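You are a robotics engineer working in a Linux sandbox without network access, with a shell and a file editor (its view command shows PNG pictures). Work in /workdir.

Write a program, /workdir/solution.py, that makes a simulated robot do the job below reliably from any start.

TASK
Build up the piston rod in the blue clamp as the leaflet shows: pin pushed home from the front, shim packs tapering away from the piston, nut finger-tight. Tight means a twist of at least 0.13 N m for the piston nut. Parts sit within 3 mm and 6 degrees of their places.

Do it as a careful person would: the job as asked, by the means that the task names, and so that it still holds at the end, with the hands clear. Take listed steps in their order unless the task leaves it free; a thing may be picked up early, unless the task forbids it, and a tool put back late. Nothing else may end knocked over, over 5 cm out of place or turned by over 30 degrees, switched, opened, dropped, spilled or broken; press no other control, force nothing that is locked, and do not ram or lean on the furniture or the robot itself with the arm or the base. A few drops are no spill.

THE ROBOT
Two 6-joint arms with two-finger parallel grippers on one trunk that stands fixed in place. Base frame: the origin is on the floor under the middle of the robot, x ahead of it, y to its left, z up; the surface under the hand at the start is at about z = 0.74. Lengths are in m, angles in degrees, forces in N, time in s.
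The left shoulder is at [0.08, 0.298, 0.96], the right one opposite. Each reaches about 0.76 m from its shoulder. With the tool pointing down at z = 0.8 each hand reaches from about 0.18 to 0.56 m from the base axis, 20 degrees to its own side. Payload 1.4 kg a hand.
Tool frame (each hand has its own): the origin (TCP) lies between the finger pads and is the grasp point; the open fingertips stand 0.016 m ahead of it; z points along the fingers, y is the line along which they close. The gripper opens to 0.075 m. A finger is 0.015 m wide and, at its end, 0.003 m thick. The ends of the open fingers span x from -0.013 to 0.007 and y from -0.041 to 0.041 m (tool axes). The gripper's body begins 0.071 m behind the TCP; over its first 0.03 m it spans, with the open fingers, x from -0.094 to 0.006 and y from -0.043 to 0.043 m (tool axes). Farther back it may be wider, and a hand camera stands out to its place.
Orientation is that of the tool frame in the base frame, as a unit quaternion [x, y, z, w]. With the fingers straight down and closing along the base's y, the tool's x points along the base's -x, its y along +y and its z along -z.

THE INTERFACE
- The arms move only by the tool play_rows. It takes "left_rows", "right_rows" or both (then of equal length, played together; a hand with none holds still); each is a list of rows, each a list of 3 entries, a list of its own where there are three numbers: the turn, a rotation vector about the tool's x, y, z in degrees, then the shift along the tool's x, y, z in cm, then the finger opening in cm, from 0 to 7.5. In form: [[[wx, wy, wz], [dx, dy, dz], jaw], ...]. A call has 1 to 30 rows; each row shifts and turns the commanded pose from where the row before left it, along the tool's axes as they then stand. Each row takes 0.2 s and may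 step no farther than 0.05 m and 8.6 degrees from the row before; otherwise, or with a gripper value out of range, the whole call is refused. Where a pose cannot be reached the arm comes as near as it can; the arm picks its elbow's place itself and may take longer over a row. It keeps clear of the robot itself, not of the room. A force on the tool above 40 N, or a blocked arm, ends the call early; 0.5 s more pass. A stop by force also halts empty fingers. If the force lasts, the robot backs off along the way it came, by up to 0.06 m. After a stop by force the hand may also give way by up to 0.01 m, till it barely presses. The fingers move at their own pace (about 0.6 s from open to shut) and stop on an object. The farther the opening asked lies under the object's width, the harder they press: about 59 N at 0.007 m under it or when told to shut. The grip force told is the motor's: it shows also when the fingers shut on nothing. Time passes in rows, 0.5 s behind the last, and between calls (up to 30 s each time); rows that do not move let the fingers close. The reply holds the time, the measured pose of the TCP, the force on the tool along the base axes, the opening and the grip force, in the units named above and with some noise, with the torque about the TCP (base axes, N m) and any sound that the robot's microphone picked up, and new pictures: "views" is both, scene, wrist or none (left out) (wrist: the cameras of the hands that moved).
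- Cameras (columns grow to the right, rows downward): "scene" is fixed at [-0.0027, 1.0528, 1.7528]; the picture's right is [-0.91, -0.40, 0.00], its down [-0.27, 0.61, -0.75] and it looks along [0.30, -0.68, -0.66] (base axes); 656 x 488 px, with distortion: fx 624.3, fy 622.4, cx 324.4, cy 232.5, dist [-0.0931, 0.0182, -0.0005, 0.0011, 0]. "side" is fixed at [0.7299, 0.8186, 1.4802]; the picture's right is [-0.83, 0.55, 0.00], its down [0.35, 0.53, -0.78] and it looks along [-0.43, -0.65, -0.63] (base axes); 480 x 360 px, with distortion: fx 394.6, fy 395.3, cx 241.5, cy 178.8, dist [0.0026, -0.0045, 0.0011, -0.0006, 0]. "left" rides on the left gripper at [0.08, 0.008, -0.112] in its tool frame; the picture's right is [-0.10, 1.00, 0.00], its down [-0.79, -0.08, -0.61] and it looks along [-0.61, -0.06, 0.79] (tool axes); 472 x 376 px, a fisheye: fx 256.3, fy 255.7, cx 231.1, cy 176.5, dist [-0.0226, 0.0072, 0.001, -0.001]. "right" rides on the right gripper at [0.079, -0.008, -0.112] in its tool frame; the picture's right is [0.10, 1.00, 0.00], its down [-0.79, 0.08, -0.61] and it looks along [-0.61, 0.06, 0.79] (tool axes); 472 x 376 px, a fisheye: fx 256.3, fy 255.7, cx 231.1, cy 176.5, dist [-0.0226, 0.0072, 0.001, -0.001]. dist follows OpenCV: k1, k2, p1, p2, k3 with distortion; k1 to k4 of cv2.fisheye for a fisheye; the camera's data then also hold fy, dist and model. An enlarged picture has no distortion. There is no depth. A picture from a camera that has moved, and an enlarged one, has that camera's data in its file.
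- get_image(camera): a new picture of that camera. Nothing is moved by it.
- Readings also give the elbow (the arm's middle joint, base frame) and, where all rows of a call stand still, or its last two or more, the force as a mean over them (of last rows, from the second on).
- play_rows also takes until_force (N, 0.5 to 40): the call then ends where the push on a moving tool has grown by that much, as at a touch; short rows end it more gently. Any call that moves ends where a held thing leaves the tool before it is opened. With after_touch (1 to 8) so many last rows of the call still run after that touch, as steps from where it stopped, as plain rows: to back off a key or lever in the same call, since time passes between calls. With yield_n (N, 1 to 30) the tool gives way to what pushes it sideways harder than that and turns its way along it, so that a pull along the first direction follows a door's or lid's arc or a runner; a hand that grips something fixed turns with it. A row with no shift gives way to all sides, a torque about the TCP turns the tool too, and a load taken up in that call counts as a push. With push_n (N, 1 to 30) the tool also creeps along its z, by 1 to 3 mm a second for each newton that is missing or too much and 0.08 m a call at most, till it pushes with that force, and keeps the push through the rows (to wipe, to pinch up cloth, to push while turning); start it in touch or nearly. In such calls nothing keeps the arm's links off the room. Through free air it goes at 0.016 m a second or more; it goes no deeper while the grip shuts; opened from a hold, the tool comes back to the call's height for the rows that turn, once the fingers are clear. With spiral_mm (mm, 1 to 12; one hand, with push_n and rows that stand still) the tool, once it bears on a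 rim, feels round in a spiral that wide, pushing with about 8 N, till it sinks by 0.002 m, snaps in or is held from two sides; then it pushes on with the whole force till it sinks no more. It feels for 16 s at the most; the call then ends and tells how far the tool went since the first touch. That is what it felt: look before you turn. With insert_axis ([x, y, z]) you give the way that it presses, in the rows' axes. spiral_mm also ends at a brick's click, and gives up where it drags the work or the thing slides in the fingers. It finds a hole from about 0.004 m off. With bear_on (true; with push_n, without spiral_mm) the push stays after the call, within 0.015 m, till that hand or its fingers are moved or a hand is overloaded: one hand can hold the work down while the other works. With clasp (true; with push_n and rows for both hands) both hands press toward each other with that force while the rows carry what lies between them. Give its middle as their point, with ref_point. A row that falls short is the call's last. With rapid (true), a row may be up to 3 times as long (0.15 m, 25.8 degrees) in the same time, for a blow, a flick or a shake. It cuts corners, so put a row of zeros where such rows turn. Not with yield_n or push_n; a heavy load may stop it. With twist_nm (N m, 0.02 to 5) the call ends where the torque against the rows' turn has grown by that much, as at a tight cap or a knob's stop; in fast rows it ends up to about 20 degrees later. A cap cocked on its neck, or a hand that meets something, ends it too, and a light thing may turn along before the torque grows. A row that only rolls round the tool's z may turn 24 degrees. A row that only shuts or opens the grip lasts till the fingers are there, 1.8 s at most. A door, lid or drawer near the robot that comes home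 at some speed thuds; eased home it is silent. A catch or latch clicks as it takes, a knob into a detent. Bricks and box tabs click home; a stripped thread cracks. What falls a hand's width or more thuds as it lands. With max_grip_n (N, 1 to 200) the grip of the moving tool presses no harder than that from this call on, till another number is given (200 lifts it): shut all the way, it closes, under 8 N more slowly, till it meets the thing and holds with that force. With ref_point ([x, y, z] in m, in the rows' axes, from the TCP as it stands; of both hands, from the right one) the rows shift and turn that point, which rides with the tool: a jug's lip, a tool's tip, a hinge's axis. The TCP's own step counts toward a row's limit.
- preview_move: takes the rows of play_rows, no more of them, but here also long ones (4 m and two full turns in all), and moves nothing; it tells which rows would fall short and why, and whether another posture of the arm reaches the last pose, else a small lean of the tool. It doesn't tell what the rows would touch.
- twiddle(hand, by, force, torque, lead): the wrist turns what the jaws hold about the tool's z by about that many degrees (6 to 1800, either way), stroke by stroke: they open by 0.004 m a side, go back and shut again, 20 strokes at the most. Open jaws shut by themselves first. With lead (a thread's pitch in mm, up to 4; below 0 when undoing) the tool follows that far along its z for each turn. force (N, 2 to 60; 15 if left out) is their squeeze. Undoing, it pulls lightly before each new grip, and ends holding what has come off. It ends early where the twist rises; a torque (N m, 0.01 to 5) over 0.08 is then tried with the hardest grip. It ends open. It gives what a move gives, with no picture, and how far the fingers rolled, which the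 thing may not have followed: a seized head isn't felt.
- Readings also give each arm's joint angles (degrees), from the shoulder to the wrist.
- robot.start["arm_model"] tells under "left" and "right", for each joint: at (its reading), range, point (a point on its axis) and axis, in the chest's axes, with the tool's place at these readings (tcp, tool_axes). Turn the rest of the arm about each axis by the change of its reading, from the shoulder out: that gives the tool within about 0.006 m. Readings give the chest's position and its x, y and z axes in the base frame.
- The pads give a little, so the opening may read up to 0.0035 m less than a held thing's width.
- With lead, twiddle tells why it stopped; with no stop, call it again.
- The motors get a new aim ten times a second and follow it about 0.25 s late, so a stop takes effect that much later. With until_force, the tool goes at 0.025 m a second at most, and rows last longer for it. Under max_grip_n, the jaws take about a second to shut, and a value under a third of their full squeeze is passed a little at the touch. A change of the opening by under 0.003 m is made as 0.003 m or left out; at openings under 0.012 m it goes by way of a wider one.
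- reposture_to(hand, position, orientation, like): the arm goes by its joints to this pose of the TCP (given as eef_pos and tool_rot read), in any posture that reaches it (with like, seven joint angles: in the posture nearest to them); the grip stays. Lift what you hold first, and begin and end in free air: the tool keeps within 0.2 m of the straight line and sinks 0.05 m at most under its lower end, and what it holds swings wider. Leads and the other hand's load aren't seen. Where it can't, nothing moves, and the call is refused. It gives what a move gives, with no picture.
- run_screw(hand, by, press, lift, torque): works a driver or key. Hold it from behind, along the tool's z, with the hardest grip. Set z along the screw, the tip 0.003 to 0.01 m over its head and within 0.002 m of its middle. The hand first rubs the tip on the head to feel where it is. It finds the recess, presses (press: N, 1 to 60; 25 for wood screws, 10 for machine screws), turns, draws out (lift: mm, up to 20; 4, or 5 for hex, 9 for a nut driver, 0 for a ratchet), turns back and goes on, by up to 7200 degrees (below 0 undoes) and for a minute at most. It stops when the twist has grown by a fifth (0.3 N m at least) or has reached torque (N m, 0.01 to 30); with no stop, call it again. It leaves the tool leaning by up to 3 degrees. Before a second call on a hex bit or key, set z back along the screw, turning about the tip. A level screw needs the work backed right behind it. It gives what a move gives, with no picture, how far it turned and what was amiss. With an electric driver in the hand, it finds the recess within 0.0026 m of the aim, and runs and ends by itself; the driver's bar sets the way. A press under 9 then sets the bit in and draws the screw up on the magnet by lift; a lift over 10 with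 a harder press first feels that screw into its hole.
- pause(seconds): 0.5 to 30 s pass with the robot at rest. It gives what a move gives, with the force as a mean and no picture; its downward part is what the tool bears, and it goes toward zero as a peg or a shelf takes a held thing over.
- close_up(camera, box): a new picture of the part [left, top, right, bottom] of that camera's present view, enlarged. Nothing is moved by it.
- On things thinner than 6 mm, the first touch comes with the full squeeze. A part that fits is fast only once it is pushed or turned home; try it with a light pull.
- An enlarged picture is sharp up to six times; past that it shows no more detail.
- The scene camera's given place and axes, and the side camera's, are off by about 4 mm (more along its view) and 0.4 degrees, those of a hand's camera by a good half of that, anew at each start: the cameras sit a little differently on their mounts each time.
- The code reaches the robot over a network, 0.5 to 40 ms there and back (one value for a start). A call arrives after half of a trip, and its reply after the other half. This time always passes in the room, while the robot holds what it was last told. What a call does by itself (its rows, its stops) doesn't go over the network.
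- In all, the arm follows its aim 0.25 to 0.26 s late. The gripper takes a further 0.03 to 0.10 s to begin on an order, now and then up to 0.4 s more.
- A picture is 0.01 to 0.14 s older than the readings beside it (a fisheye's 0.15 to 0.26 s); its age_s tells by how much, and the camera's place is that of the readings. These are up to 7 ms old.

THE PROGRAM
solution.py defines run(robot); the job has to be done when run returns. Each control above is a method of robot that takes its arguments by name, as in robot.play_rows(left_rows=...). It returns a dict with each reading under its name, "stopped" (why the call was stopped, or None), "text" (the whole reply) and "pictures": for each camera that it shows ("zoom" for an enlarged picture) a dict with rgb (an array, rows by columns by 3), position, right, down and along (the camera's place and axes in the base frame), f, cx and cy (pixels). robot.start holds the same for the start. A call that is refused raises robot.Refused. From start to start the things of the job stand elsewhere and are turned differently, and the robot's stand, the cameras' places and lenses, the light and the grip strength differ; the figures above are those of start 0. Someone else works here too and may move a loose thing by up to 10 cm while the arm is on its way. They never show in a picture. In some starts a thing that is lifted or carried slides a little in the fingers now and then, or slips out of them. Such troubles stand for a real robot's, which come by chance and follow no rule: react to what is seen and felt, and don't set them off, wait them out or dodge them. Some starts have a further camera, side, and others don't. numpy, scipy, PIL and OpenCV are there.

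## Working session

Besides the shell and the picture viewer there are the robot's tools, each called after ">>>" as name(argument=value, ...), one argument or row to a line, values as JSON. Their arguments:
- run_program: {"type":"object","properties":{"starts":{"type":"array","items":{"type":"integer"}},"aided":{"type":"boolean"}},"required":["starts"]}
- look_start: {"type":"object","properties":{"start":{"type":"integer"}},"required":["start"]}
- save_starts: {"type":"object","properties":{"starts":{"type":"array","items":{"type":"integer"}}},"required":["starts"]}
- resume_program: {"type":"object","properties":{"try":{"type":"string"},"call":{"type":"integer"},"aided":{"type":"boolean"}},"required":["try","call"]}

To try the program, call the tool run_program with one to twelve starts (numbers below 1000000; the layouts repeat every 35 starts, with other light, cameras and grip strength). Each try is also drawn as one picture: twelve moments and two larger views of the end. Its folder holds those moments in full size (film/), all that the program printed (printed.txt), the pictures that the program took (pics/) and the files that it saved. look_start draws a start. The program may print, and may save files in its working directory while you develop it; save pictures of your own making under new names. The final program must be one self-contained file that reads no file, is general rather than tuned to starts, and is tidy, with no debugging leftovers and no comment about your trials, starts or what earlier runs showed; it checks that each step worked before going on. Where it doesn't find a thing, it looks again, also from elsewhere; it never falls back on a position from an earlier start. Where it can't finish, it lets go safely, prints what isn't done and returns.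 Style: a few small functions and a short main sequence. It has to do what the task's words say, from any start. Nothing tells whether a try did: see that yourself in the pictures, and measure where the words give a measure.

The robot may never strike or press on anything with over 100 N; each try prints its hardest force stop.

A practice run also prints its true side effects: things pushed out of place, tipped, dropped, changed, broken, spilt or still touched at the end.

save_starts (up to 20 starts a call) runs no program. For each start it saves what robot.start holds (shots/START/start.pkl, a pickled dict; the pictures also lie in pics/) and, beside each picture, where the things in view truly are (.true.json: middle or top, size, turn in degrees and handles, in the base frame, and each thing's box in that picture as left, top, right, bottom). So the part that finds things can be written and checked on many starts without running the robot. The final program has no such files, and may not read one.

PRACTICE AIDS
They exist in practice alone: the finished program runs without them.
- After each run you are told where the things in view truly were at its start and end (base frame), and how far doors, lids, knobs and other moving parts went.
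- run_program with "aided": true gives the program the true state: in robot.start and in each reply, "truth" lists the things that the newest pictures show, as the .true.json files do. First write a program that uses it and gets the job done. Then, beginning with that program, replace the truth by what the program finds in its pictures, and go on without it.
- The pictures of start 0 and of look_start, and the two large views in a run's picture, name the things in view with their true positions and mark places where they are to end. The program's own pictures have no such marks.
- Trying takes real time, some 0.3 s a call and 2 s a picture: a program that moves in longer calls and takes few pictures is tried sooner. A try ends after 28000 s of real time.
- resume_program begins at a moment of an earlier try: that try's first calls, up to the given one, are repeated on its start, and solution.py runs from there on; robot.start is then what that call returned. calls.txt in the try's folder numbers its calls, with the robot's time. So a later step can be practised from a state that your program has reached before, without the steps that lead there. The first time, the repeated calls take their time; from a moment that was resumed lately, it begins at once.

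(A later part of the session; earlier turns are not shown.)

```bash
cd /workdir; ls; ls dev dev/src; wc -l dev/src/*.py
```

```text
dev
pics
runs
shots
solution.py
start0
tmp
dev:
build.py
bund.py
cal1.pkl
cal1.py
cal2.py
clamps.json
dv.py
e1.py
e2.py
e3.py
ed.py
feas.py
fitc.py
grip.py
hooks.py
jm.py
kin.py
lay.py
lg.sh
lib0.py
mont.py
old
ortho.py
pk.py
src
src_029
src_034
st.py
t_bench.py
t_cal.py
t_cand.py
t_cand2.py
t_crop.py
t_dims.py
t_find.py
t_k.py
t_k2.py
t_keep.py
t_mos.py
t_nut.py
t_pin2.py
t_pin3.py
t_prof.py
t_r.py
t_rims.py
t_rod.py
t_rod2.py
t_show.py
t_span.py
t_spring.py
t_tiles.py
t_tips.py
t_v.py
t_v2.py
tm.py
truth.py
x1.py
x10.py
x2.py
x3.py
x4.py
x5.py
x6.py
x7.py
x8.py
x9.py
xb.py
xc.py
y0.py
y1.py
z1.py
z2.py
z3.py
z4.py

dev/src:
a_core.py
b_see.py
c_shapes.py
d_arm.py
e_parts.py
f_find.py
g_bench.py
h_take.py
i_fit.py
j_nut.py
k_main.py
  114 dev/src/a_core.py
  239 dev/src/b_see.py
   73 dev/src/c_shapes.py
  340 dev/src/d_arm.py
  232 dev/src/e_parts.py
   56 dev/src/f_find.py
  104 dev/src/g_bench.py
  175 dev/src/h_take.py
  128 dev/src/i_fit.py
   91 dev/src/j_nut.py
   24 dev/src/k_main.py
 1576 total
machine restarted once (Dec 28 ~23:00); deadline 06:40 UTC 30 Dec
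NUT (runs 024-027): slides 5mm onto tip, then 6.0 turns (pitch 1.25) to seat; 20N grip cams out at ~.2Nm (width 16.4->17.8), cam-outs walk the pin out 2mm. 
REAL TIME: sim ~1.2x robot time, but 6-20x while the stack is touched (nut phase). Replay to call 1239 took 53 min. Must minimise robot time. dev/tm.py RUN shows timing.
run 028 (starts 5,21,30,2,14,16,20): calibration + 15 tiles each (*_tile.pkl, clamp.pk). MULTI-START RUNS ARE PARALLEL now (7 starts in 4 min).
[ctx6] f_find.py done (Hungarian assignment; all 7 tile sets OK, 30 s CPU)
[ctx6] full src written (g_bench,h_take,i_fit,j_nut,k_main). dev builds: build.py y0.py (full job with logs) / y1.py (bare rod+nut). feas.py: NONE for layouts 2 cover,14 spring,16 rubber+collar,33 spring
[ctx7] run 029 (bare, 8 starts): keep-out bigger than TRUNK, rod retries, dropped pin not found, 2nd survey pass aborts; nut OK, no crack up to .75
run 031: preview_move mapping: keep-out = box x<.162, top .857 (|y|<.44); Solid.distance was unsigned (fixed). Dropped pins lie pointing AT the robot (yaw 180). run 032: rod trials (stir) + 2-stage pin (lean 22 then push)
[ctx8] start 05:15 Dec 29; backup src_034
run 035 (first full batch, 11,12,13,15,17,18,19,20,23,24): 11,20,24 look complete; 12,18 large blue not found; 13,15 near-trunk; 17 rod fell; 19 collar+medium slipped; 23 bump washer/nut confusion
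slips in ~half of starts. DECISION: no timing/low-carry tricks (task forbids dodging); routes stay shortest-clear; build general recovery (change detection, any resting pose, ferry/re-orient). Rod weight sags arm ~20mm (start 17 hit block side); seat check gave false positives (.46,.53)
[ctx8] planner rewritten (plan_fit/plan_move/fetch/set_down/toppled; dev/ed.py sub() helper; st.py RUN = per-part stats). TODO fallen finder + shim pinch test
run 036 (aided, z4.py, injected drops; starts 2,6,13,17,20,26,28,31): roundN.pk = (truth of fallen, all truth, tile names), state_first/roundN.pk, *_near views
```

```bash
cd /workdir/dev/src; cat a_core.py b_see.py c_shapes.py
```

```text
"""Builds up the valved piston rod in the blue clamp."""
import functools
import itertools

import cv2
import numpy as np
from scipy.optimize import least_squares, linear_sum_assignment
from scipy.spatial.transform import Rotation

TABLE = 0.74
EX, EY, UP = np.eye(3)
norm = np.linalg.norm


class Trouble(Exception):
    """A step could not be done."""


# ---------------------------------------------------------------- geometry

def unit(v):
    return v / norm(v, axis=-1, keepdims=True)


def turn(vector):
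    """Rotation matrix of a rotation vector in degrees."""
    return cv2.Rodrigues(np.radians(np.asarray(vector, float)))[0]


def turn_of(R):
    """Rotation vector, in degrees, of a rotation matrix."""
    sine = np.array([R[2, 1] - R[1, 2], R[0, 2] - R[2, 0], R[1, 0] - R[0, 1]]) / 2
    return np.degrees(sine / (norm(sine) + 1e-15) * np.arctan2(norm(sine), (np.trace(R) - 1) / 2))


def bearing(v):
    return np.degrees(np.arctan2(v[1], v[0]))


def angle_gap(a, b):
    return abs((a - b + 180) % 360 - 180)


def elevation(v):
    return np.degrees(np.arctan2(v[2], norm(v[:2])))


def level(p, z):
    return np.array([p[0], p[1], z])


class Pose:
    """A rigid placement; calling it maps points, @ chains placements."""

    def __init__(self, p=(0, 0, 0), R=np.eye(3)):
        self.p, self.R = np.array(p, float), R

    def __call__(self, points):
        return np.asarray(points, float) @ self.R.T + self.p

    def __matmul__(self, other):
        return Pose(self(other.p), self.R @ other.R)

    def __add__(self, shift):
        return Pose(self.p + shift, self.R)

    @property
    def inv(self):
        return Pose(-self.R.T @ self.p, self.R.T)


def attitude(heading, lean, bank=0):
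    """Fingers leaning from straight down toward a heading, hand camera underneath."""
    return turn(UP * heading) @ turn(EX * bank) @ turn(EY * -lean) @ np.diag([-1.0, 1, -1])


# -------------------------------------------------------------- kinematics

UPPER, FORE, WRIST, HAND, OFFSET, BEND = 0.264, 0.2522, 0.074, 0.1663, 0.044, 13.77
LOW, HIGH = np.array([[-140, -85, 30, -85, -85, -114], [140, 115, 172, 85, 85, 114]])


def joints_for(root, tool):
    w = tool([-OFFSET, 0, -HAND]) - root
    back = turn(UP * -bearing(w))
    (u, _, v), (x, _, z) = back @ w, (back @ tool.R).T
    pitch = np.arctan2(z[0], -z[2])
    x0 = np.array([-np.cos(pitch), 0, -np.sin(pitch)])
    u, v = u - 0.02 - WRIST * np.sin(pitch), v + WRIST * np.cos(pitch)
    d = np.hypot(u, v)
    elbow, rise = np.degrees(np.arccos(np.clip(
        [(UPPER ** 2 + FORE ** 2 - d * d) / (2 * UPPER * FORE),
         (UPPER ** 2 + d * d - FORE ** 2) / (2 * UPPER * d)], -1, 1)))
    rise += bearing((u, v))
    return np.array([bearing(w), 90 - rise, 180 + BEND - elbow,
                     rise + elbow - 90 - BEND - np.degrees(pitch),
                     np.degrees(np.arcsin(z[1])), bearing((x @ x0, x @ np.cross(z, x0)))])


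def chain(root, q):
    """The tool's pose, and the shoulder, elbow and the two wrist points."""
    upper, fore, pitch, swing, roll = np.radians(
        [90 - q[1], 90 + BEND - q[1] - q[2], 180 - q[1] - q[2] - q[3], q[4], q[5]])
    base = Pose(root, turn(UP * q[0]))
    points = base(np.cumsum([[0.02, 0, 0], [UPPER * np.cos(upper), 0, UPPER * np.sin(upper)],
                             [FORE * np.cos(fore), 0, FORE * np.sin(fore)],
                             [WRIST * np.sin(pitch), 0, -WRIST * np.cos(pitch)]], 0))
    s, c = np.sin(pitch), np.cos(pitch)
    z = np.array([s * np.cos(swing), np.sin(swing), -c * np.cos(swing)])
    x0, y0 = np.array([-c, 0, -s]), np.array([-s * np.sin(swing), np.cos(swing), c * np.sin(swing)])
    R = base.R @ np.array([x0 * np.cos(roll) + y0 * np.sin(roll), y0 * np.cos(roll) - x0 * np.sin(roll), z]).T
    return Pose(points[3] + R @ [OFFSET, 0, HAND], R), points


# ------------------------------------------------------------------ vision

def camera_pose(picture):
    u, _, v = np.linalg.svd(np.array([picture["right"], picture["down"], picture["along"]]).T)
    return Pose(picture["position"], u @ v)


class View:
    """A picture with its lens and the place that it was taken from."""

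    def __init__(self, picture, pose=None):
        self.lens, self.rgb, self.pose = picture, picture["rgb"], pose or camera_pose(picture)
        self.soft = cv2.GaussianBlur(np.sqrt(self.rgb.astype(np.float32) + 4), (0, 0), 0.9)
        self.clear = np.pad(np.ones(np.array(self.rgb.shape[:2]) - 8, np.uint8), 4)

    def project(self, points):
        lens, c = self.lens, self.pose.inv(points)
        xy = c[..., :2] / np.maximum(c[..., 2:], 1e-3)
        r, k = norm(xy, axis=-1, keepdims=True) + 1e-9, lens.get("dist")
        if lens.get("model") == "fisheye":
            t = np.arctan(r)
            xy = xy * t * np.polyval([*k[::-1], 1], t * t) / r
        elif k is not None:
            xy = xy * np.polyval([k[1], k[0], 1], np.minimum(r, 1) ** 2)
        return xy * [lens["f"], lens.get("fy", lens["f"])] + [lens["cx"], lens["cy"]]

    def on_plane(self, pixel, z):
        """Where a pixel of an enlarged picture meets a level plane."""
        ray = self.pose.R @ [pixel[0] - self.lens["cx"], pixel[1] - self.lens["cy"], self.lens["f"]]
        return self.pose.p + ray * (z - self.pose.p[2]) / ray[2]

    def hide(self, corners):
        """Notes that a convex thing is in the way."""
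        if len(corners):
            hull = cv2.convexHull(self.project(corners).astype(np.int32))
            cv2.polylines(cv2.fillConvexPoly(self.clear, hull, 0), [hull], True, 0, 7)

    def inside(self, pixels):
        return sample(self.clear, pixels) > 0

    def colours(self, points):
        return sample(self.rgb, self.project(points)).astype(np.float32)


def sample(image, pixels):
    grid = pixels.reshape(-1, pixels.shape[-2], 2).astype(np.float32)
    values = cv2.remap(image, grid, None, cv2.INTER_LINEAR, borderMode=cv2.BORDER_REPLICATE)
    return values.reshape(*pixels.shape[:-1], *image.shape[2:])


# Outlines are arrays of rows [point, tangent].

def line(a, b, n=10):
    a, b = np.array(a, float), np.array(b, float)
    return np.hstack([a + (b - a) * np.linspace(0.08, 0.92, n)[:, None], np.tile(unit(b - a), (n, 1))])


def circle(centre, radius, n=32, axes=(EX, EY)):
    a = (np.arange(n)[:, None] + 0.5) * 2 * np.pi / n
    return np.hstack([centre + radius * (np.cos(a) * axes[0] + np.sin(a) * axes[1]),
                      np.cos(a) * axes[1] - np.sin(a) * axes[0]])


def polygon(corners, z, n=10):
    return np.vstack([line(level(a, z), level(b, z), n) for a, b in zip(corners, np.roll(corners, 1, 0))])


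def oblong(a, b):
    return np.array([[a, b], [-a, b], [-a, -b], [a, -b]])


def prism(corners, low, high, eye, n=10):
    """The visible edges of an upright prism with anticlockwise corners."""
    ahead = np.roll(corners, -1, 0)
    seen = ((ahead - corners)[:, ::-1] * [1, -1] * (eye[:2] - corners)).sum(1) > 0
    edges = [polygon(corners, high, n)]
    edges += [line(level(a, low), level(b, low), n) for a, b in zip(corners[seen], ahead[seen])]
    edges += [line(level(a, low), level(a, high), n) for a in corners[seen | np.roll(seen, 1)]]
    return np.vstack(edges)


def turned(*profile, sides=48):
    """The corners of a solid that is turned about z, from pairs of diameter and height in mm."""
    return np.vstack([circle(UP * z / 1000, d / 2000, sides)[:, :3] for d, z in profile])


def puck(diameter, low, high, bevel=0.6, sides=48):
    inner = diameter - 2 * bevel
    return turned((inner, low), (diameter, low + bevel), (diameter, high - bevel), (inner, high), sides=sides)


def silhouette(pieces, eye, step=0.0008):
    """The outline of convex pieces taken together, each given by its corners."""
    axes = np.linalg.svd([np.vstack(pieces).mean(0) - eye])[2]

    def flat(points):
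        seen = (points - eye) @ axes.T
        return (seen[:, 1:] / seen[:, :1] * norm(eye)).astype(np.float32)

    loops = [piece[cv2.convexHull(flat(piece), returnPoints=False)[:, 0]] for piece in pieces]
    outlines = []
    for loop in loops:
        closed = np.vstack([loop, loop[:1]])
        run = np.r_[0, np.cumsum(norm(np.diff(flat(closed), axis=0), axis=1))]
        marks = np.arange(step / 2, run[-1], step)
        points = np.array([np.interp(marks, run, axis) for axis in closed.T]).T
        others = [flat(other) for other in loops if other is not loop]
        free = [all(cv2.pointPolygonTest(other, spot, False) < 0 for other in others) for spot in flat(points).tolist()]
        outlines.append(np.hstack([points, unit(np.diff(closed, axis=0))[np.searchsorted(run, marks) - 1]])[free])
    return np.vstack(outlines)


def near_arcs(rims, eye):
    """The near halves of circles about z, from pairs of diameter and height in mm."""
    arcs = np.vstack([circle(UP * z / 1000, d / 2000, int(2 * d)) for d, z in rims])
    return arcs[unit(arcs[:, :2]) @ unit(eye[:2]) > 0.1]


def wire(path, radius, eye):
    """The outline of a round wire that runs along a path."""
    along, sight = unit(np.gradient(path, axis=0)), unit(path - eye)
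    aside = unit(np.cross(along, sight)) * radius
    outline = np.vstack([np.hstack([path + aside, along]), np.hstack([path - aside, along])])
    rays, gaps = unit(outline[:, :3] - eye), path - outline[:, None, :3]
    depth = np.einsum("ijk,ik->ij", gaps, rays)
    return outline[~((depth < 0.001) & ((gaps ** 2).sum(2) - depth ** 2 < (0.93 * radius) ** 2)).any(1)]


def unhidden(outline, eye, corner, opposite):
    """The part of an outline that a box does not hide."""
    start, way = outline[:, :3], eye - outline[:, :3] + 1e-12
    a, b = (np.array(corner) + 4e-4 - start) / way, (np.array(opposite) - 4e-4 - start) / way
    return outline[np.maximum(np.minimum(a, b).max(1), 0) > np.maximum(a, b).min(1)]


def traced(view, shape, pose):
    """The points of a shape's outline, their pixels and their normals in the picture."""
    outline = shape(pose.inv(view.pose.p))
    points = pose(outline[:, :3])
    pixels = view.project(points)
    normals = unit(view.project(points + 1e-4 * outline[:, 3:] @ pose.R.T) - pixels + 1e-9)[:, ::-1] * [1, -1]
    keep = view.inside(pixels)
    return points[keep], pixels[keep], normals[keep]


def rarity(normals):
    """Weights that give the few edges of one direction as much say as the many of another."""
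    weights = (normals @ np.linalg.inv(normals.T @ normals / len(normals) + 0.03 * np.eye(2)) * normals).sum(1)
    return weights / weights.mean()


def contrast(view, pixels, normals):
    return norm(sample(view.soft, pixels + normals) - sample(view.soft, pixels - normals), axis=-1)


def slants(image, blur):
    """The direction of the edges at each pixel, as cosine and sine of twice its angle."""
    gy, gx = np.gradient(image, axis=(0, 1))
    slant = cv2.GaussianBlur(np.stack([gx * gx - gy * gy, 2 * gx * gy, gx * gx + gy * gy], 2).sum(3), (0, 0), blur)
    return slant[..., :2] / (slant[..., 2:] + 0.008 / blur)


def search(view, shape, poses, reach):
    """Of these poses, shifted across the view by up to reach, the one that lies best on edges."""
    scale = view.lens["f"] / view.pose.inv(poses[len(poses) // 2].p)[2]
    step = max(1.2, reach * scale / 18)
    shifts = np.mgrid[-18:19, -18:19].reshape(2, -1).T * step
    shifts = shifts[norm(shifts, axis=1) <= reach * scale]
    slant, best = slants(view.soft, step / 2.5), (-np.inf, poses[0])
    for pose in poses:
        points, pixels, normals = traced(view, shape, pose)
        if len(points) >= 12:
            (x, y), found = (normals * np.sqrt(rarity(normals))[:, None]).T, sample(slant, pixels + shifts[:, None])
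            scores = (found[..., 0] @ (x * x - y * y) + found[..., 1] @ (2 * x * y)) / len(points)
            if scores.max() > best[0]:
                across = shifts[scores.argmax()] * view.pose.inv(points.mean(0))[2] / view.lens["f"]
                best = scores.max(), pose + view.pose.R[:, :2] @ across
    return best[1]


def fit(view, shape, pose, spread, reach=5.0, prior=None):
    """Moves a shape onto the picture's edges. spread is the doubt about its turn (degrees) and
    its place (m) along its own axes. Gives the pose and the share of the outline that was met."""
    prior, share, stiff = prior or pose, 0.0, np.diag(1.0 / np.square(spread))
    for window in np.geomspace(reach, 1.6, 7):
        points, pixels, normals = traced(view, shape, pose)
        if len(points) < 12:
            return pose, 0.0
        steps = np.arange(-np.ceil(window) - 2, np.ceil(window) + 2.1, 0.5)
        edge = contrast(view, pixels[:, None] + steps[:, None] * normals[:, None], normals[:, None] * 0.7)
        left, middle, right = edge[:, :-2], edge[:, 1:-1], edge[:, 2:]
        merit = (middle > left) * (middle >= right) * np.sqrt(middle) * np.exp(-0.5 * (steps[1:-1] / window) ** 2)
        at = np.arange(len(points)), merit.argmax(1)
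        gap = steps[1:-1][at[1]] + 0.25 * (left - right)[at] / np.minimum((left - 2 * middle + right)[at], -1e-6)
        trust, weight = np.clip((middle[at] - 0.12) / 0.4, 0, 1) * (merit[at] > 0), rarity(normals)
        moves = [np.cross(axis, points - pose.p) * np.pi / 180 for axis in pose.R.T] + list(pose.R.T)
        J = np.array([((view.project(points + 1e-5 * m) - pixels) * normals).sum(1) * 1e5 for m in moves]).T
        home, x = prior.inv @ pose, np.zeros(6)
        for _ in range(5):
            weighted = J.T * (weight * trust / (1 + ((gap - J @ x) / (0.4 * window)) ** 2) ** 2)
            x = np.linalg.solve(weighted @ J + stiff, weighted @ gap - stiff @ np.r_[turn_of(home.R), home.p])
        pose = pose @ Pose(x[3:], turn(x[:3]))
        share = np.mean(weight * (trust > 0.3) * (abs(gap - J @ x) < 1.3))
    return pose, share


def locate(view, shape, guess, spread, angles=(0,), axis=UP):
    """Finds a shape near a guess, whose doubt is spread, trying it at some angles about an axis of its own.
    Gives its pose and the share of its outline that was met."""
    toward = unit(guess.p - view.pose.p)
    deep = 2.5 * norm(toward @ guess.R * spread[3:])
    pose = search(view, shape, [Pose(guess.p + toward * step, guess.R @ turn(axis * angle)) for angle in angles
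                                for step in np.linspace(-deep, deep, 2 * int(deep / 0.005) + 3)], 2.5 * max(spread[3:]))
    prior = Pose(guess.p, pose.R)
    pose = fit(view, shape, pose, spread, 4, prior)[0]
    pose = search(view, shape, [Pose(pose.p + toward * step, turn(view.pose.R[:, 0] * nod) @ pose.R)
                                for step in np.linspace(-0.009, 0.009, 13) for nod in (-1.2, 0, 1.2)], 0.0015)
    return fit(view, shape, pose, spread, 2.5, prior)


def blob(mask):
    """The middle and the area of a mask's largest patch."""
    count, _, stats, middles = cv2.connectedComponentsWithStats(mask.astype(np.uint8))
    k = 1 + stats[1:, 4].argmax() if count > 1 else 0
    return middles[k], stats[k, 4] * (count > 1)


def is_blue(rgb):
    r, g, b = np.moveaxis(rgb.astype(float), -1, 0)
    return (b > 1.55 * r + 6) & (b > 1.3 * g + 4)


def unlikeness(rgb, colour):
    """How far colours lie from a given one; 1 is about what lighting accounts for."""
    r, g, b = np.moveaxis(np.log((rgb + 10.0) / (np.array(colour) + 10.0)), -1, 0)
    tint = 0.1 + 0.12 * np.ptp(np.log(colour))
    return np.sqrt(((r + g + b) / 1.1) ** 2 + ((r - g) / tint) ** 2 + ((b - g) / tint) ** 2)


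# ------------------------------------------------------------------ shapes

BLOCK, POCKET = np.array([0.022, 0.028, 0.060]), np.array([0.0105, 0.0125])
PIN_HEIGHT = 0.046


def clamp_shape(eye):
    """The clamp, from the middle of its foot; the pin goes in along x."""
    edges = [circle(level(bolt, 0.011), 0.00745, 16) for bolt in oblong(0.039, 0.059)]
    edges += [prism(oblong(0.05, 0.07), 0, 0.0095, eye), prism(oblong(*BLOCK[:2] - 2e-4), 0.01, BLOCK[2], eye),
              polygon(oblong(*POCKET), BLOCK[2], 6), circle([-BLOCK[0], 0, PIN_HEIGHT], 0.0049, 12, (EY, UP))]
    return unhidden(np.vstack(edges), eye, BLOCK * [-1, -1, 0], BLOCK)


def see_clamp(view, guess):
    """The clamp's pose in an enlarged picture, or None."""
    middle, area = blob(is_blue(view.rgb))
    if area < 500:
        return None
    guess = guess + (view.on_plane(middle, TABLE + 0.04) - guess(UP * 0.04))
    toward, pivot = unit(guess.p - view.pose.p), Pose(UP * 0.04)
    tries = [guess @ pivot @ Pose(guess.R.T @ toward * far, turn(guess.R.T @ toward * roll)) @ pivot.inv
             for far in np.linspace(-0.036, 0.036, 7) for roll in (-5, -2.5, 0, 2.5, 5)]
    pose = search(view, clamp_shape, tries, 0.006)
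    for reach in (9, 4):
        pose, share = fit(view, clamp_shape, pose, [5] * 3 + [0.02] * 3, reach)
    return pose if share > 0.55 else None


def fingers_shape(width):
    """The outline of both fingertips in the tool's frame."""
    tip = [[-0.0187, 0, -0.001], [-0.003, 0, 0.016], [0.007, 0, 0.016], [0.007, 0.0025, 0.016], [0.007, 0.006, -0.002]]
    ends = [(np.array(tip) + EY * width / 2) * [1, side, 1] for side in (1, -1)]
    outline = np.vstack([line(a, b, 8) for end in ends for a, b in zip(end, end[1:])])
    return lambda eye: outline


SEAT, SHOULDER, TIP, POCKET_DEPTH = 0.035, 0.159, 0.203, 0.026
EYE, KNOB, PIN_LENGTH = np.array([0.010, 0.012, 0.028]), 0.030, 0.048
PIN = [piece[:, [2, 0, 1]] for piece in (puck(22, -30, 0, 2.2), turned((9.5, 0), (9.5, 44.8), (5.3, 48)))]


def eye_shape(eye):
    """The rod's lower end, from the middle of its foot; the cross hole lies along x."""
    neck = silhouette([puck(20.2, 28, 33.8, 0.3), turned((14, 34), (14, 70))], eye, 0.0025)
    hole = circle([np.sign(eye[0]) * EYE[0], 0, 0.012], 0.0053, 12, (EY, UP))
    block = unhidden(prism(oblong(*EYE[:2]), 0, EYE[2], eye), eye, EYE * [-1, -1, 0], EYE)
    block = unhidden(block, eye, [-0.0085, -0.0085, 0], [0.0085, 0.0085, SEAT + 0.01])
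    return np.vstack([block, hole, neck[(neck[:, 2] < 0.055) & (neck[:, 2] > 0.029)]])


def stand_shape(eye):
    """The rod's lower end in the socket of its stand."""
    rod, socket = eye_shape(eye), np.array([0.0150, 0.0164, 0.0171])
    return np.vstack([unhidden(rod, eye, socket * [-1, -1, -1], socket), prism(oblong(*socket[:2]), -0.0017, socket[2], eye)])


def tip_shape(covered):
    """The rod's upper end, from its tip, as far as it stands out of what is built up."""
    pieces = [turned((14, -100), (14, -44.8), (12.4, -44)), turned((10, -44), (10, -14)),
              turned((9.7, -14), (9.7, -1), (7.8, 0))]

    def shape(eye):
        outline = silhouette(pieces, eye, 0.001)
        return outline[outline[:, 2] > max(covered + 0.004, 0.145) - TIP]
    return shape


def pin_shape(eye):
    """The pin, from the front of its knob; it points along x."""
    return np.vstack([silhouette(PIN, eye), circle(EX * -KNOB, 0.0088, 24, (EY, UP))])
```

```bash
cd /workdir/dev/src; cat d_arm.py
```

```text
# -------------------------------------------------------------------- arms

OPEN, GRASP, STIFFNESS = 0.075, np.array([0.002, 0, 0.0105]), np.array([80, 80, 80, 15, 12, 10])


def hand_at(point, heading, lean):
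    """The hand's pose with the middle of its pads at a point."""
    R = attitude(heading, lean)
    return Pose(point - R @ GRASP, R)


def lattice(low, high, step=0.011):
    axes = [np.linspace(a, b, int(np.ceil((b - a) / step)) + 1) for a, b in zip(low, high)]
    return np.stack(np.meshgrid(*axes), -1).reshape(-1, 3)


FINGER = np.vstack([lattice([back, 0, z], [0.007, thick, z]) for z, back, thick in [
    (0.016, -0.004, 0.003), (0.006, -0.013, 0.006), (-0.005, -0.023, 0.009), (-0.018, -0.035, 0.012),
    (-0.032, -0.048, 0.016), (-0.045, -0.072, 0.02), (-0.057, -0.094, 0.023), (-0.069, -0.094, 0.023)]])
BODY = np.vstack([lattice([-0.094, -0.043, -0.09], [0.006, 0.043, -0.071]),
                  lattice([-0.074, -0.03, -0.15], [-0.014, 0.03, -0.1], 0.015),
                  lattice([-0.005, -0.02, -0.133], [0.098, 0.02, -0.112], 0.015)])


class Solid:
    """An upright block with rounded corners that stands on the table."""

    def __init__(self, pose, top, radius=0.0, half=(0, 0)):
        self.pose, self.top, self.radius, self.half = pose, top, radius, np.array(half)

    def distance(self, points):
        out = abs(self.pose.inv(points)[:, :2]) - self.half
        aside = norm(np.maximum(out, 0), axis=1) + np.minimum(out.max(1), 0) - self.radius
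        return np.maximum(aside, points[:, 2] - self.top)


TRUNK = [Solid(Pose(), 0.857, half=(0.162, 0.44))] + [Solid(Pose([0.06, y, 0]), 0.99, 0.09) for y in (-0.3, 0.3)]
TOP = Solid(Pose([0.7, 0, 0]), TABLE, half=(0.6, 1.0))
HEADROOM = Solid(Pose([0.7, 0, 0]), 0.976, half=(0.4, 1.0))
UNKNOWN = Solid(Pose([0.6, 0, 0]), 0.95, half=(0.4, 1.0))


def reachable(q, spare=0):
    return bool((q > LOW + spare).all() and (q < HIGH - spare).all())


def between(a, b, step):
    """Postures on the way from a to b, a coarse choice first."""
    way = np.linspace(a, b, int(np.ceil(abs(b - a).max() / step)) + 1)[1:]
    return np.vstack([way[4::8], np.delete(way, np.s_[4::8], 0)])


class Arm:
    """One arm. Poses are true ones: the readings, corrected by the joint offsets found in calibration."""

    def __init__(self, robot, name, side):
        self.robot, self.name, self.side, self.jaw = robot, name, side, OPEN
        self.root = self.nominal = np.array([0.06, 0.3 * side, 0.96])
        self.offsets, self.skew, self.part, self.held = np.zeros(6), Pose(), None, None
        self.note(robot.start)
        self.aim = self.read
        self.lens = robot.start["pictures"].get(name) or robot.get_image(camera=name)["pictures"][name]
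        self.mount = self.read.inv @ camera_pose(self.lens)

    def note(self, reply):
        self.width, self.force, self.torque = (np.array(reply[self.name + key]) for key in ("_grip_width", "_contact_force", "_torque"))
        self.read = Pose(reply[self.name + "_eef_pos"], Rotation.from_quat(reply[self.name + "_tool_rot"]).as_matrix())
        if self.part and (self.width < 0.5 * self.part.width or "left the tool" in (reply.get("stopped") or "")):
            self.part, self.aim = None, self.read
            raise Trouble("it slipped out of the fingers")
        return reply

    @property
    def load(self):
        """The corners of the part that is held, in the tool's frame."""
        return self.held(np.vstack(self.part.pieces)[::3]) if self.part else np.zeros((0, 3))

    @property
    def joints(self):
        return joints_for(self.nominal, self.read) + self.offsets

    @property
    def tool(self):
        return self.pose_at(self.joints)

    def pose_at(self, q):
        return chain(self.root, q)[0]

    def posture(self, tool):
        return joints_for(self.root, tool)

    def as_read(self, tool):
        return chain(self.nominal, self.posture(tool) - self.offsets)[0]

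    def clearance(self, q, solids, jaw=None, load=None):
        """How near the arm and its load come to a solid or the robot's trunk, or the hand's body to the table."""
        tool, links = chain(self.root, q)
        finger = FINGER + EY * (jaw or max(self.jaw, self.width)) / 2
        hand = np.vstack([BODY, finger, finger * [1, -1, 1], self.load if load is None else load])
        limbs = np.vstack([np.linspace(links[1], links[2], 12), np.linspace(links[2], links[3], 4)])
        points, girth = np.vstack([tool(hand), limbs]), np.r_[np.zeros(len(hand)), [0.04] * 11, [0.058] * 5]
        lowest, as_read = (points[:, 2] - girth).min(), chain(self.nominal, q - self.offsets)[0](hand)
        gaps = [solid.distance(points) - girth for solid in solids if solid.top > lowest - 0.04]
        return np.concatenate(gaps + [solid.distance(as_read) for solid in TRUNK] + [points[:len(BODY), 2] - TABLE]).min()

    def play(self, poses, **options):
        """Commands these poses, one a row. Tells why it was stopped, if it was."""
        for first in range(0, len(poses), 30):
            batch = poses[first:first + 30]
            steps = [a.inv @ b for a, b in zip([self.aim] + batch, batch)]
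            rows = [[turn_of(step.R).round(5).tolist(), (step.p * 100).round(5).tolist(), self.jaw * 100] for step in steps]
            reply = self.note(self.robot.play_rows(**{self.name + "_rows": rows}, **options))
            self.aim = self.read if reply["stopped"] or "out of reach" in reply["text"] else batch[-1]
            if reply["stopped"]:
                return reply["stopped"]

    def follow(self, path):
        """Goes through a list of postures, keeping the lead that makes up for the weight of a load."""
        sag = UP * np.clip(self.aim.p[2] - self.read.p[2], 0, 0.03 * bool(self.part))
        poses, last = [], joints_for(self.nominal, self.aim + -sag)
        for q in np.clip(np.array(path) - self.offsets, LOW, HIGH):
            if abs(q - last).max() > 0.01:
                fine = [chain(self.nominal, a)[0] for a in np.linspace(last, q, 9)]
                steps = [a.inv @ b for a, b in zip(fine, fine[1:])]
                count = 8 * max(max(norm(step.p) / 0.046, norm(turn_of(step.R)) / 7.5) for step in steps)
                poses += [chain(self.nominal, a)[0] + sag for a in np.linspace(last, q, int(count) + 2)[1:]]
                last = q
        return self.play(poses)

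    def shift(self, way, spin=np.zeros(3), pace=0.01, **options):
        """Moves the command along a straight line."""
        shares = np.linspace(0, 1, int(max(norm(way) / pace, norm(spin) / 5)) + 2)[1:]
        return self.play([Pose(self.aim.p + way * s, turn(spin * s) @ self.aim.R) for s in shares], **options)

    def move(self, goal, **options):
        """Goes straight to a pose, keeping the lead that the command has over the soft joints."""
        goal = self.as_read(goal)
        spin = turn_of(goal.R @ self.read.R.T)
        return self.shift(goal.p - self.read.p, spin * (norm(spin) > 0.6), **options)

    def settle(self, goal, within):
        """Repeats a move until friction leaves the hand near enough. Tells whether nothing kept it away."""
        lead = self.aim.p - self.read.p
        for _ in range(8):
            stopped = self.move(goal)
            miss, strain = norm((self.tool.p - goal.p) * [1, 1, 0.5]), self.aim.p - self.read.p - lead
            if not stopped and norm(strain) > 0.025 and miss > 0.004:
                self.shift(-strain)
                break
            if stopped or miss < within:
                break
        return miss < within + 0.003

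    def glide(self, goal, step):
        """Goes straight to a pose in steps, each of which makes up for the sideways error of the last."""
        axis = unit(goal.p - self.tool.p)
        for _ in range(int(norm(goal.p - self.tool.p) / step) + 8):
            left = (goal.p - self.tool.p) @ axis
            if left < 0.001 or self.move(goal + axis * -max(left - step, 0)):
                return

    def bracing(self, axis):
        """The sideways lead that keeps the soft arm from skidding, for each unit by which it presses along an axis."""
        tool, q = self.tool, self.joints
        levers = np.array([self.pose_at(q + nudge).p - tool.p for nudge in np.eye(6) / 10])
        give = levers.T / STIFFNESS @ levers @ axis
        return 0.8 * (give / (give @ axis) - axis)

    def stir(self, axis, radius):
        """Feels round in a circle."""
        angles, across = np.arange(1, 16) * 0.6, np.linalg.svd([axis])[2][1:]
        loop = radius * np.interp(angles, [0, 1.8, 8, 9.6], [0, 1, 1, 0]) * [np.cos(angles), np.sin(angles)]
        return self.play([self.aim + aside for aside in loop.T @ across] + [self.aim])

    def slide(self, goal, axis, lead, stirs=()):
        """Pushes along an axis toward a pose. Where the command runs ahead by lead, it feels round with each
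        of the stirs in turn, and then eases off. Gives what is left of the way."""
        start, asked, braced, stirs, bracing = self.tool.p, 0, 0, list(stirs), self.bracing(axis)
        while True:
            gap, done = goal.p - self.tool.p, (self.tool.p - start) @ axis
            left, aside, lag = gap @ axis, gap - gap @ axis * axis, asked - done
            if left < 0.0012 or (lag > lead and not (stirs and left > 0.003)):
                break
            more = 0 if lag > lead else min(left + 0.001, 0.003 if done < 0.008 or lag > 0.003 else 0.012)
            brace = max(lag + more * (lag > 0.003) - 0.002, 0)
            way = axis * more + bracing * (brace - braced) + aside * (1 - 0.0012 / max(norm(aside), 0.0012))
            asked, braced = asked + more, brace
            if self.shift(way, pace=0.0065) or (not more and self.stir(axis, stirs.pop(0))):
                return (goal.p - self.tool.p) @ axis
        if lag > 0.004:
            self.shift(axis * (0.002 - lag) - bracing * braced)
        return left

    def back_off(self):
        self.shift(unit(level(self.tool.R[:, 2], 0)) * -0.04 + UP * 0.04, pace=0.015)

    def swing(self, centre, lean, heading, step=20, **options):
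        """Sets the jaws, then turns to a heading about the upright through centre, by step degrees a row."""
        start = bearing(self.tool.R[:, 2])
        headings = np.linspace(start, heading, int(abs(heading - start) / (step + 0.5)) + 2)[1:]
        return self.play([self.aim] + [self.as_read(hand_at(centre, h, lean)) for h in headings], rapid=True, **options)

    def grip(self, jaw, force=200):
        self.jaw = jaw
        self.play([self.aim] * 3, max_grip_n=force)

    def release(self, jaw):
        self.part = None
        self.grip(jaw)

    def ascent(self, q, height, radius):
        """The postures on a straight way up to a height and to a radius from the shoulder, as far as the arm allows."""
        tool = self.pose_at(q)
        out = level(tool.p - self.root, 0)
        for r in np.arange(radius or norm(out), 0.15, -0.02):
            way = unit(out) * (r - norm(out)) + UP * max(0, height - tool.p[2])
            if reachable(self.posture(tool + way)):
                shares = np.linspace(0, 1, int(np.ceil(norm(way) / 0.08)) + 1)
                return [np.clip(self.posture(tool + way * share), LOW, HIGH) for share in shares]
        return [q]

    def route(self, goal, solids):
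        """A short way to a posture that keeps clear of the solids: up, across and down."""
        ends = [(q, self.clearance(q, solids) - 0.004) for q in (self.joints, goal)]
        ups, downs = ({tuple(map(tuple, self.ascent(q, height, radius))) for radius in (None, 0.42, 0.3)
                       for height in (0, 0.83, 0.88, 0.95, 1.03, 1.08, 1.14)} for q, _ in ends)
        ways = sorted((up + down[::-1] for up in ups for down in downs), key=lambda way: abs(np.diff(way, axis=0)).max(1).sum())

        @functools.cache
        def is_clear(a, b, margin):
            return all(self.clearance(q, solids) > min([margin] + [least + 0.001 * abs(q - end).max() for end, least in ends])
                       for q in between(np.array(a), np.array(b), 2.0))

        for margin, way in itertools.product((0.03, 0.015, 0.006), ways):
            if all(is_clear(a, b, margin) for a, b in zip(way, way[1:])):
                return way[1:]
        raise Trouble("no clear way for the %s arm" % self.name)

    def travel(self, goal, solids):
        if self.follow(self.route(self.posture(goal), solids + [TOP])):
            raise Trouble("the %s arm met something on its way" % self.name)

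    def park(self, solids):
        home = Pose([0.22, 0.42 * self.side, 1.03], attitude(30 * self.side, 20))
        if norm(self.tool.p - home.p) > 0.04:
            self.travel(home, solids)

    def look(self, point, half, behind=False):
        """An enlarged picture of what lies within half (m) of a point, which may be behind the hand and its load."""
        self.note(self.robot.pause(seconds=0.5))
        camera, size = self.tool @ self.skew @ self.mount, np.array(self.lens["rgb"].shape[1::-1])
        reach = np.clip(self.lens["f"] * half / norm(point - camera.p), 30, 180)
        middle = np.clip(View(self.lens, camera).project(point), reach, size - reach)
        box = [int(v) for v in np.r_[middle - reach, middle + reach]]
        view = View(self.robot.close_up(camera=self.name, box=box)["pictures"]["zoom"], camera)
        finger = FINGER[FINGER[:, 2] > -0.05] + EY * self.width / 2
        for corners in (finger, finger * [1, -1, 1], self.load) if behind else ():
            view.hide(self.tool(corners))
        return view


# ------------------------------------------------------------- calibration

def find_fingertips(arm):
    """Corrects the hand camera's place by where it sees the fingertips."""
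    view = arm.look(arm.tool(UP * 0.016), 0.055)
    pose, share = locate(view, fingers_shape(arm.width), arm.tool, [0.05] * 3 + [0.004] * 3)
    #~ log('tips',fmt(arm.tool.inv@pose),round(share,2))
    if share > 0.7:
        arm.mount = arm.mount + -arm.tool.inv(pose.p)
    return share > 0.7


def viewpoints(arm, target, banks=(0,), heights=(1.13, 1.08), solids=(HEADROOM,)):
    """The postures with the camera at one of these heights from which the target is in plain view, steepest first."""
    ray, outward = unit(np.array([-0.28, 0, 0.96])), bearing(target - arm.root)
    for lean, aside, bank, height in itertools.product(range(-15, 46, 10), (0, 20, -20, 45, -45, 70, -70), banks, heights):
        R = attitude(outward + aside, lean, bank)
        tool = Pose(target + R @ ray * (height - target[2]) / (R @ ray)[2] - R @ arm.mount.p, R)
        q = arm.posture(tool)
        if reachable(q, 4) and tool.p[0] > 0.2 and tool.p[1] * arm.side > -0.1 and arm.clearance(q, solids, OPEN) > 0.02:
            yield q


def varied(postures, count):
    """Some postures that are as unlike as can be."""
    chosen = postures[:1]
    while len(chosen) < min(count, len(postures)):
        chosen.append(max(postures, key=lambda q: min(norm((q - c) * [2, 2, 1.5, 1, 1, 0.6]) for c in chosen)))
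    return chosen


def calibrate(arms, sightings, clamp):
    """Finds the arms' joint offsets and roots at which all sightings of the clamp agree. Gives the clamp's pose."""
    doubt = np.tile([0.7, 1, 1, 4, 4, 4, 7, 7, 2, 0.3, 0.3, 0.3], 2)

    def unpack(x):
        for arm, errors in zip(arms, x[:24].reshape(2, 12)):
            arm.offsets, arm.root, arm.skew = errors[:6], arm.nominal + errors[6:9] / 1000, Pose(R=turn(errors[9:]))
        return Pose(level(x[24:] / 1000, TABLE), turn(UP * x[26]))

    def misfit(x):
        home, errors = unpack(x).inv, [x[:24] / doubt]
        for arm, q, seen in sightings:
            error = home @ arm.pose_at(q + arm.offsets) @ arm.skew @ arm.mount @ seen
            errors.append(np.r_[1000 * error(UP * 0.03) - UP * 30, 4 * turn_of(error.R)])
        return np.concatenate(errors)

    return unpack(least_squares(misfit, np.r_[np.zeros(24), clamp.p[:2] * 1000, 0], loss="soft_l1").x)


def rough_clamp(pictures):
    """Where the largest blue thing stands."""
    grid = lattice([0.25, -0.2, 0.785], [0.7, 0.25, 0.785], 0.003)
    grid = grid.reshape(-1, len(np.unique(grid[:, 0])), 3)
    votes = sum(cv2.blur(is_blue(View(picture).colours(grid)).astype(np.float32), (17, 19)) for picture in pictures.values())
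    return Pose(level(grid[np.unravel_index(votes.argmax(), votes.shape)], TABLE))


def measure_arms(arms, clamp):
    """Lets each arm view the clamp from all round, and calibrates by that. Gives the clamp's pose."""
    sightings = []
    for arm in arms:
        fingers_seen, count = False, len(sightings)
        for q in varied([q for q in viewpoints(arm, clamp(UP * 0.03), (0, 15, -15)) if abs(q[5]) < 70], 8):
            arm.travel(arm.pose_at(q), [UNKNOWN])
            fingers_seen = fingers_seen or find_fingertips(arm)
            view = arm.look(clamp(UP * 0.03), 0.115)
            seen = see_clamp(view, clamp)
            if seen:
                sightings.append((arm, arm.joints - arm.offsets, view.pose.inv @ seen))
                clamp = calibrate(arms, sightings, clamp)
        arm.park([UNKNOWN])
        #~ log('cal',arm.name,fingers_seen,len(sightings)-count,clamp.p,arm.offsets.round(1))
        if len(sightings) < count + 3:
            raise Trouble("the clamp was not found")
    #~ log('cal worst',np.max([abs(np.r_[e(UP*.03)*1000-UP*30,turn_of(e.R)]) for e in [clamp.inv@arm.pose_at(q+arm.offsets)@arm.skew@arm.mount@seen for arm,q,seen in sightings]],0).round(1))
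    return clamp
```

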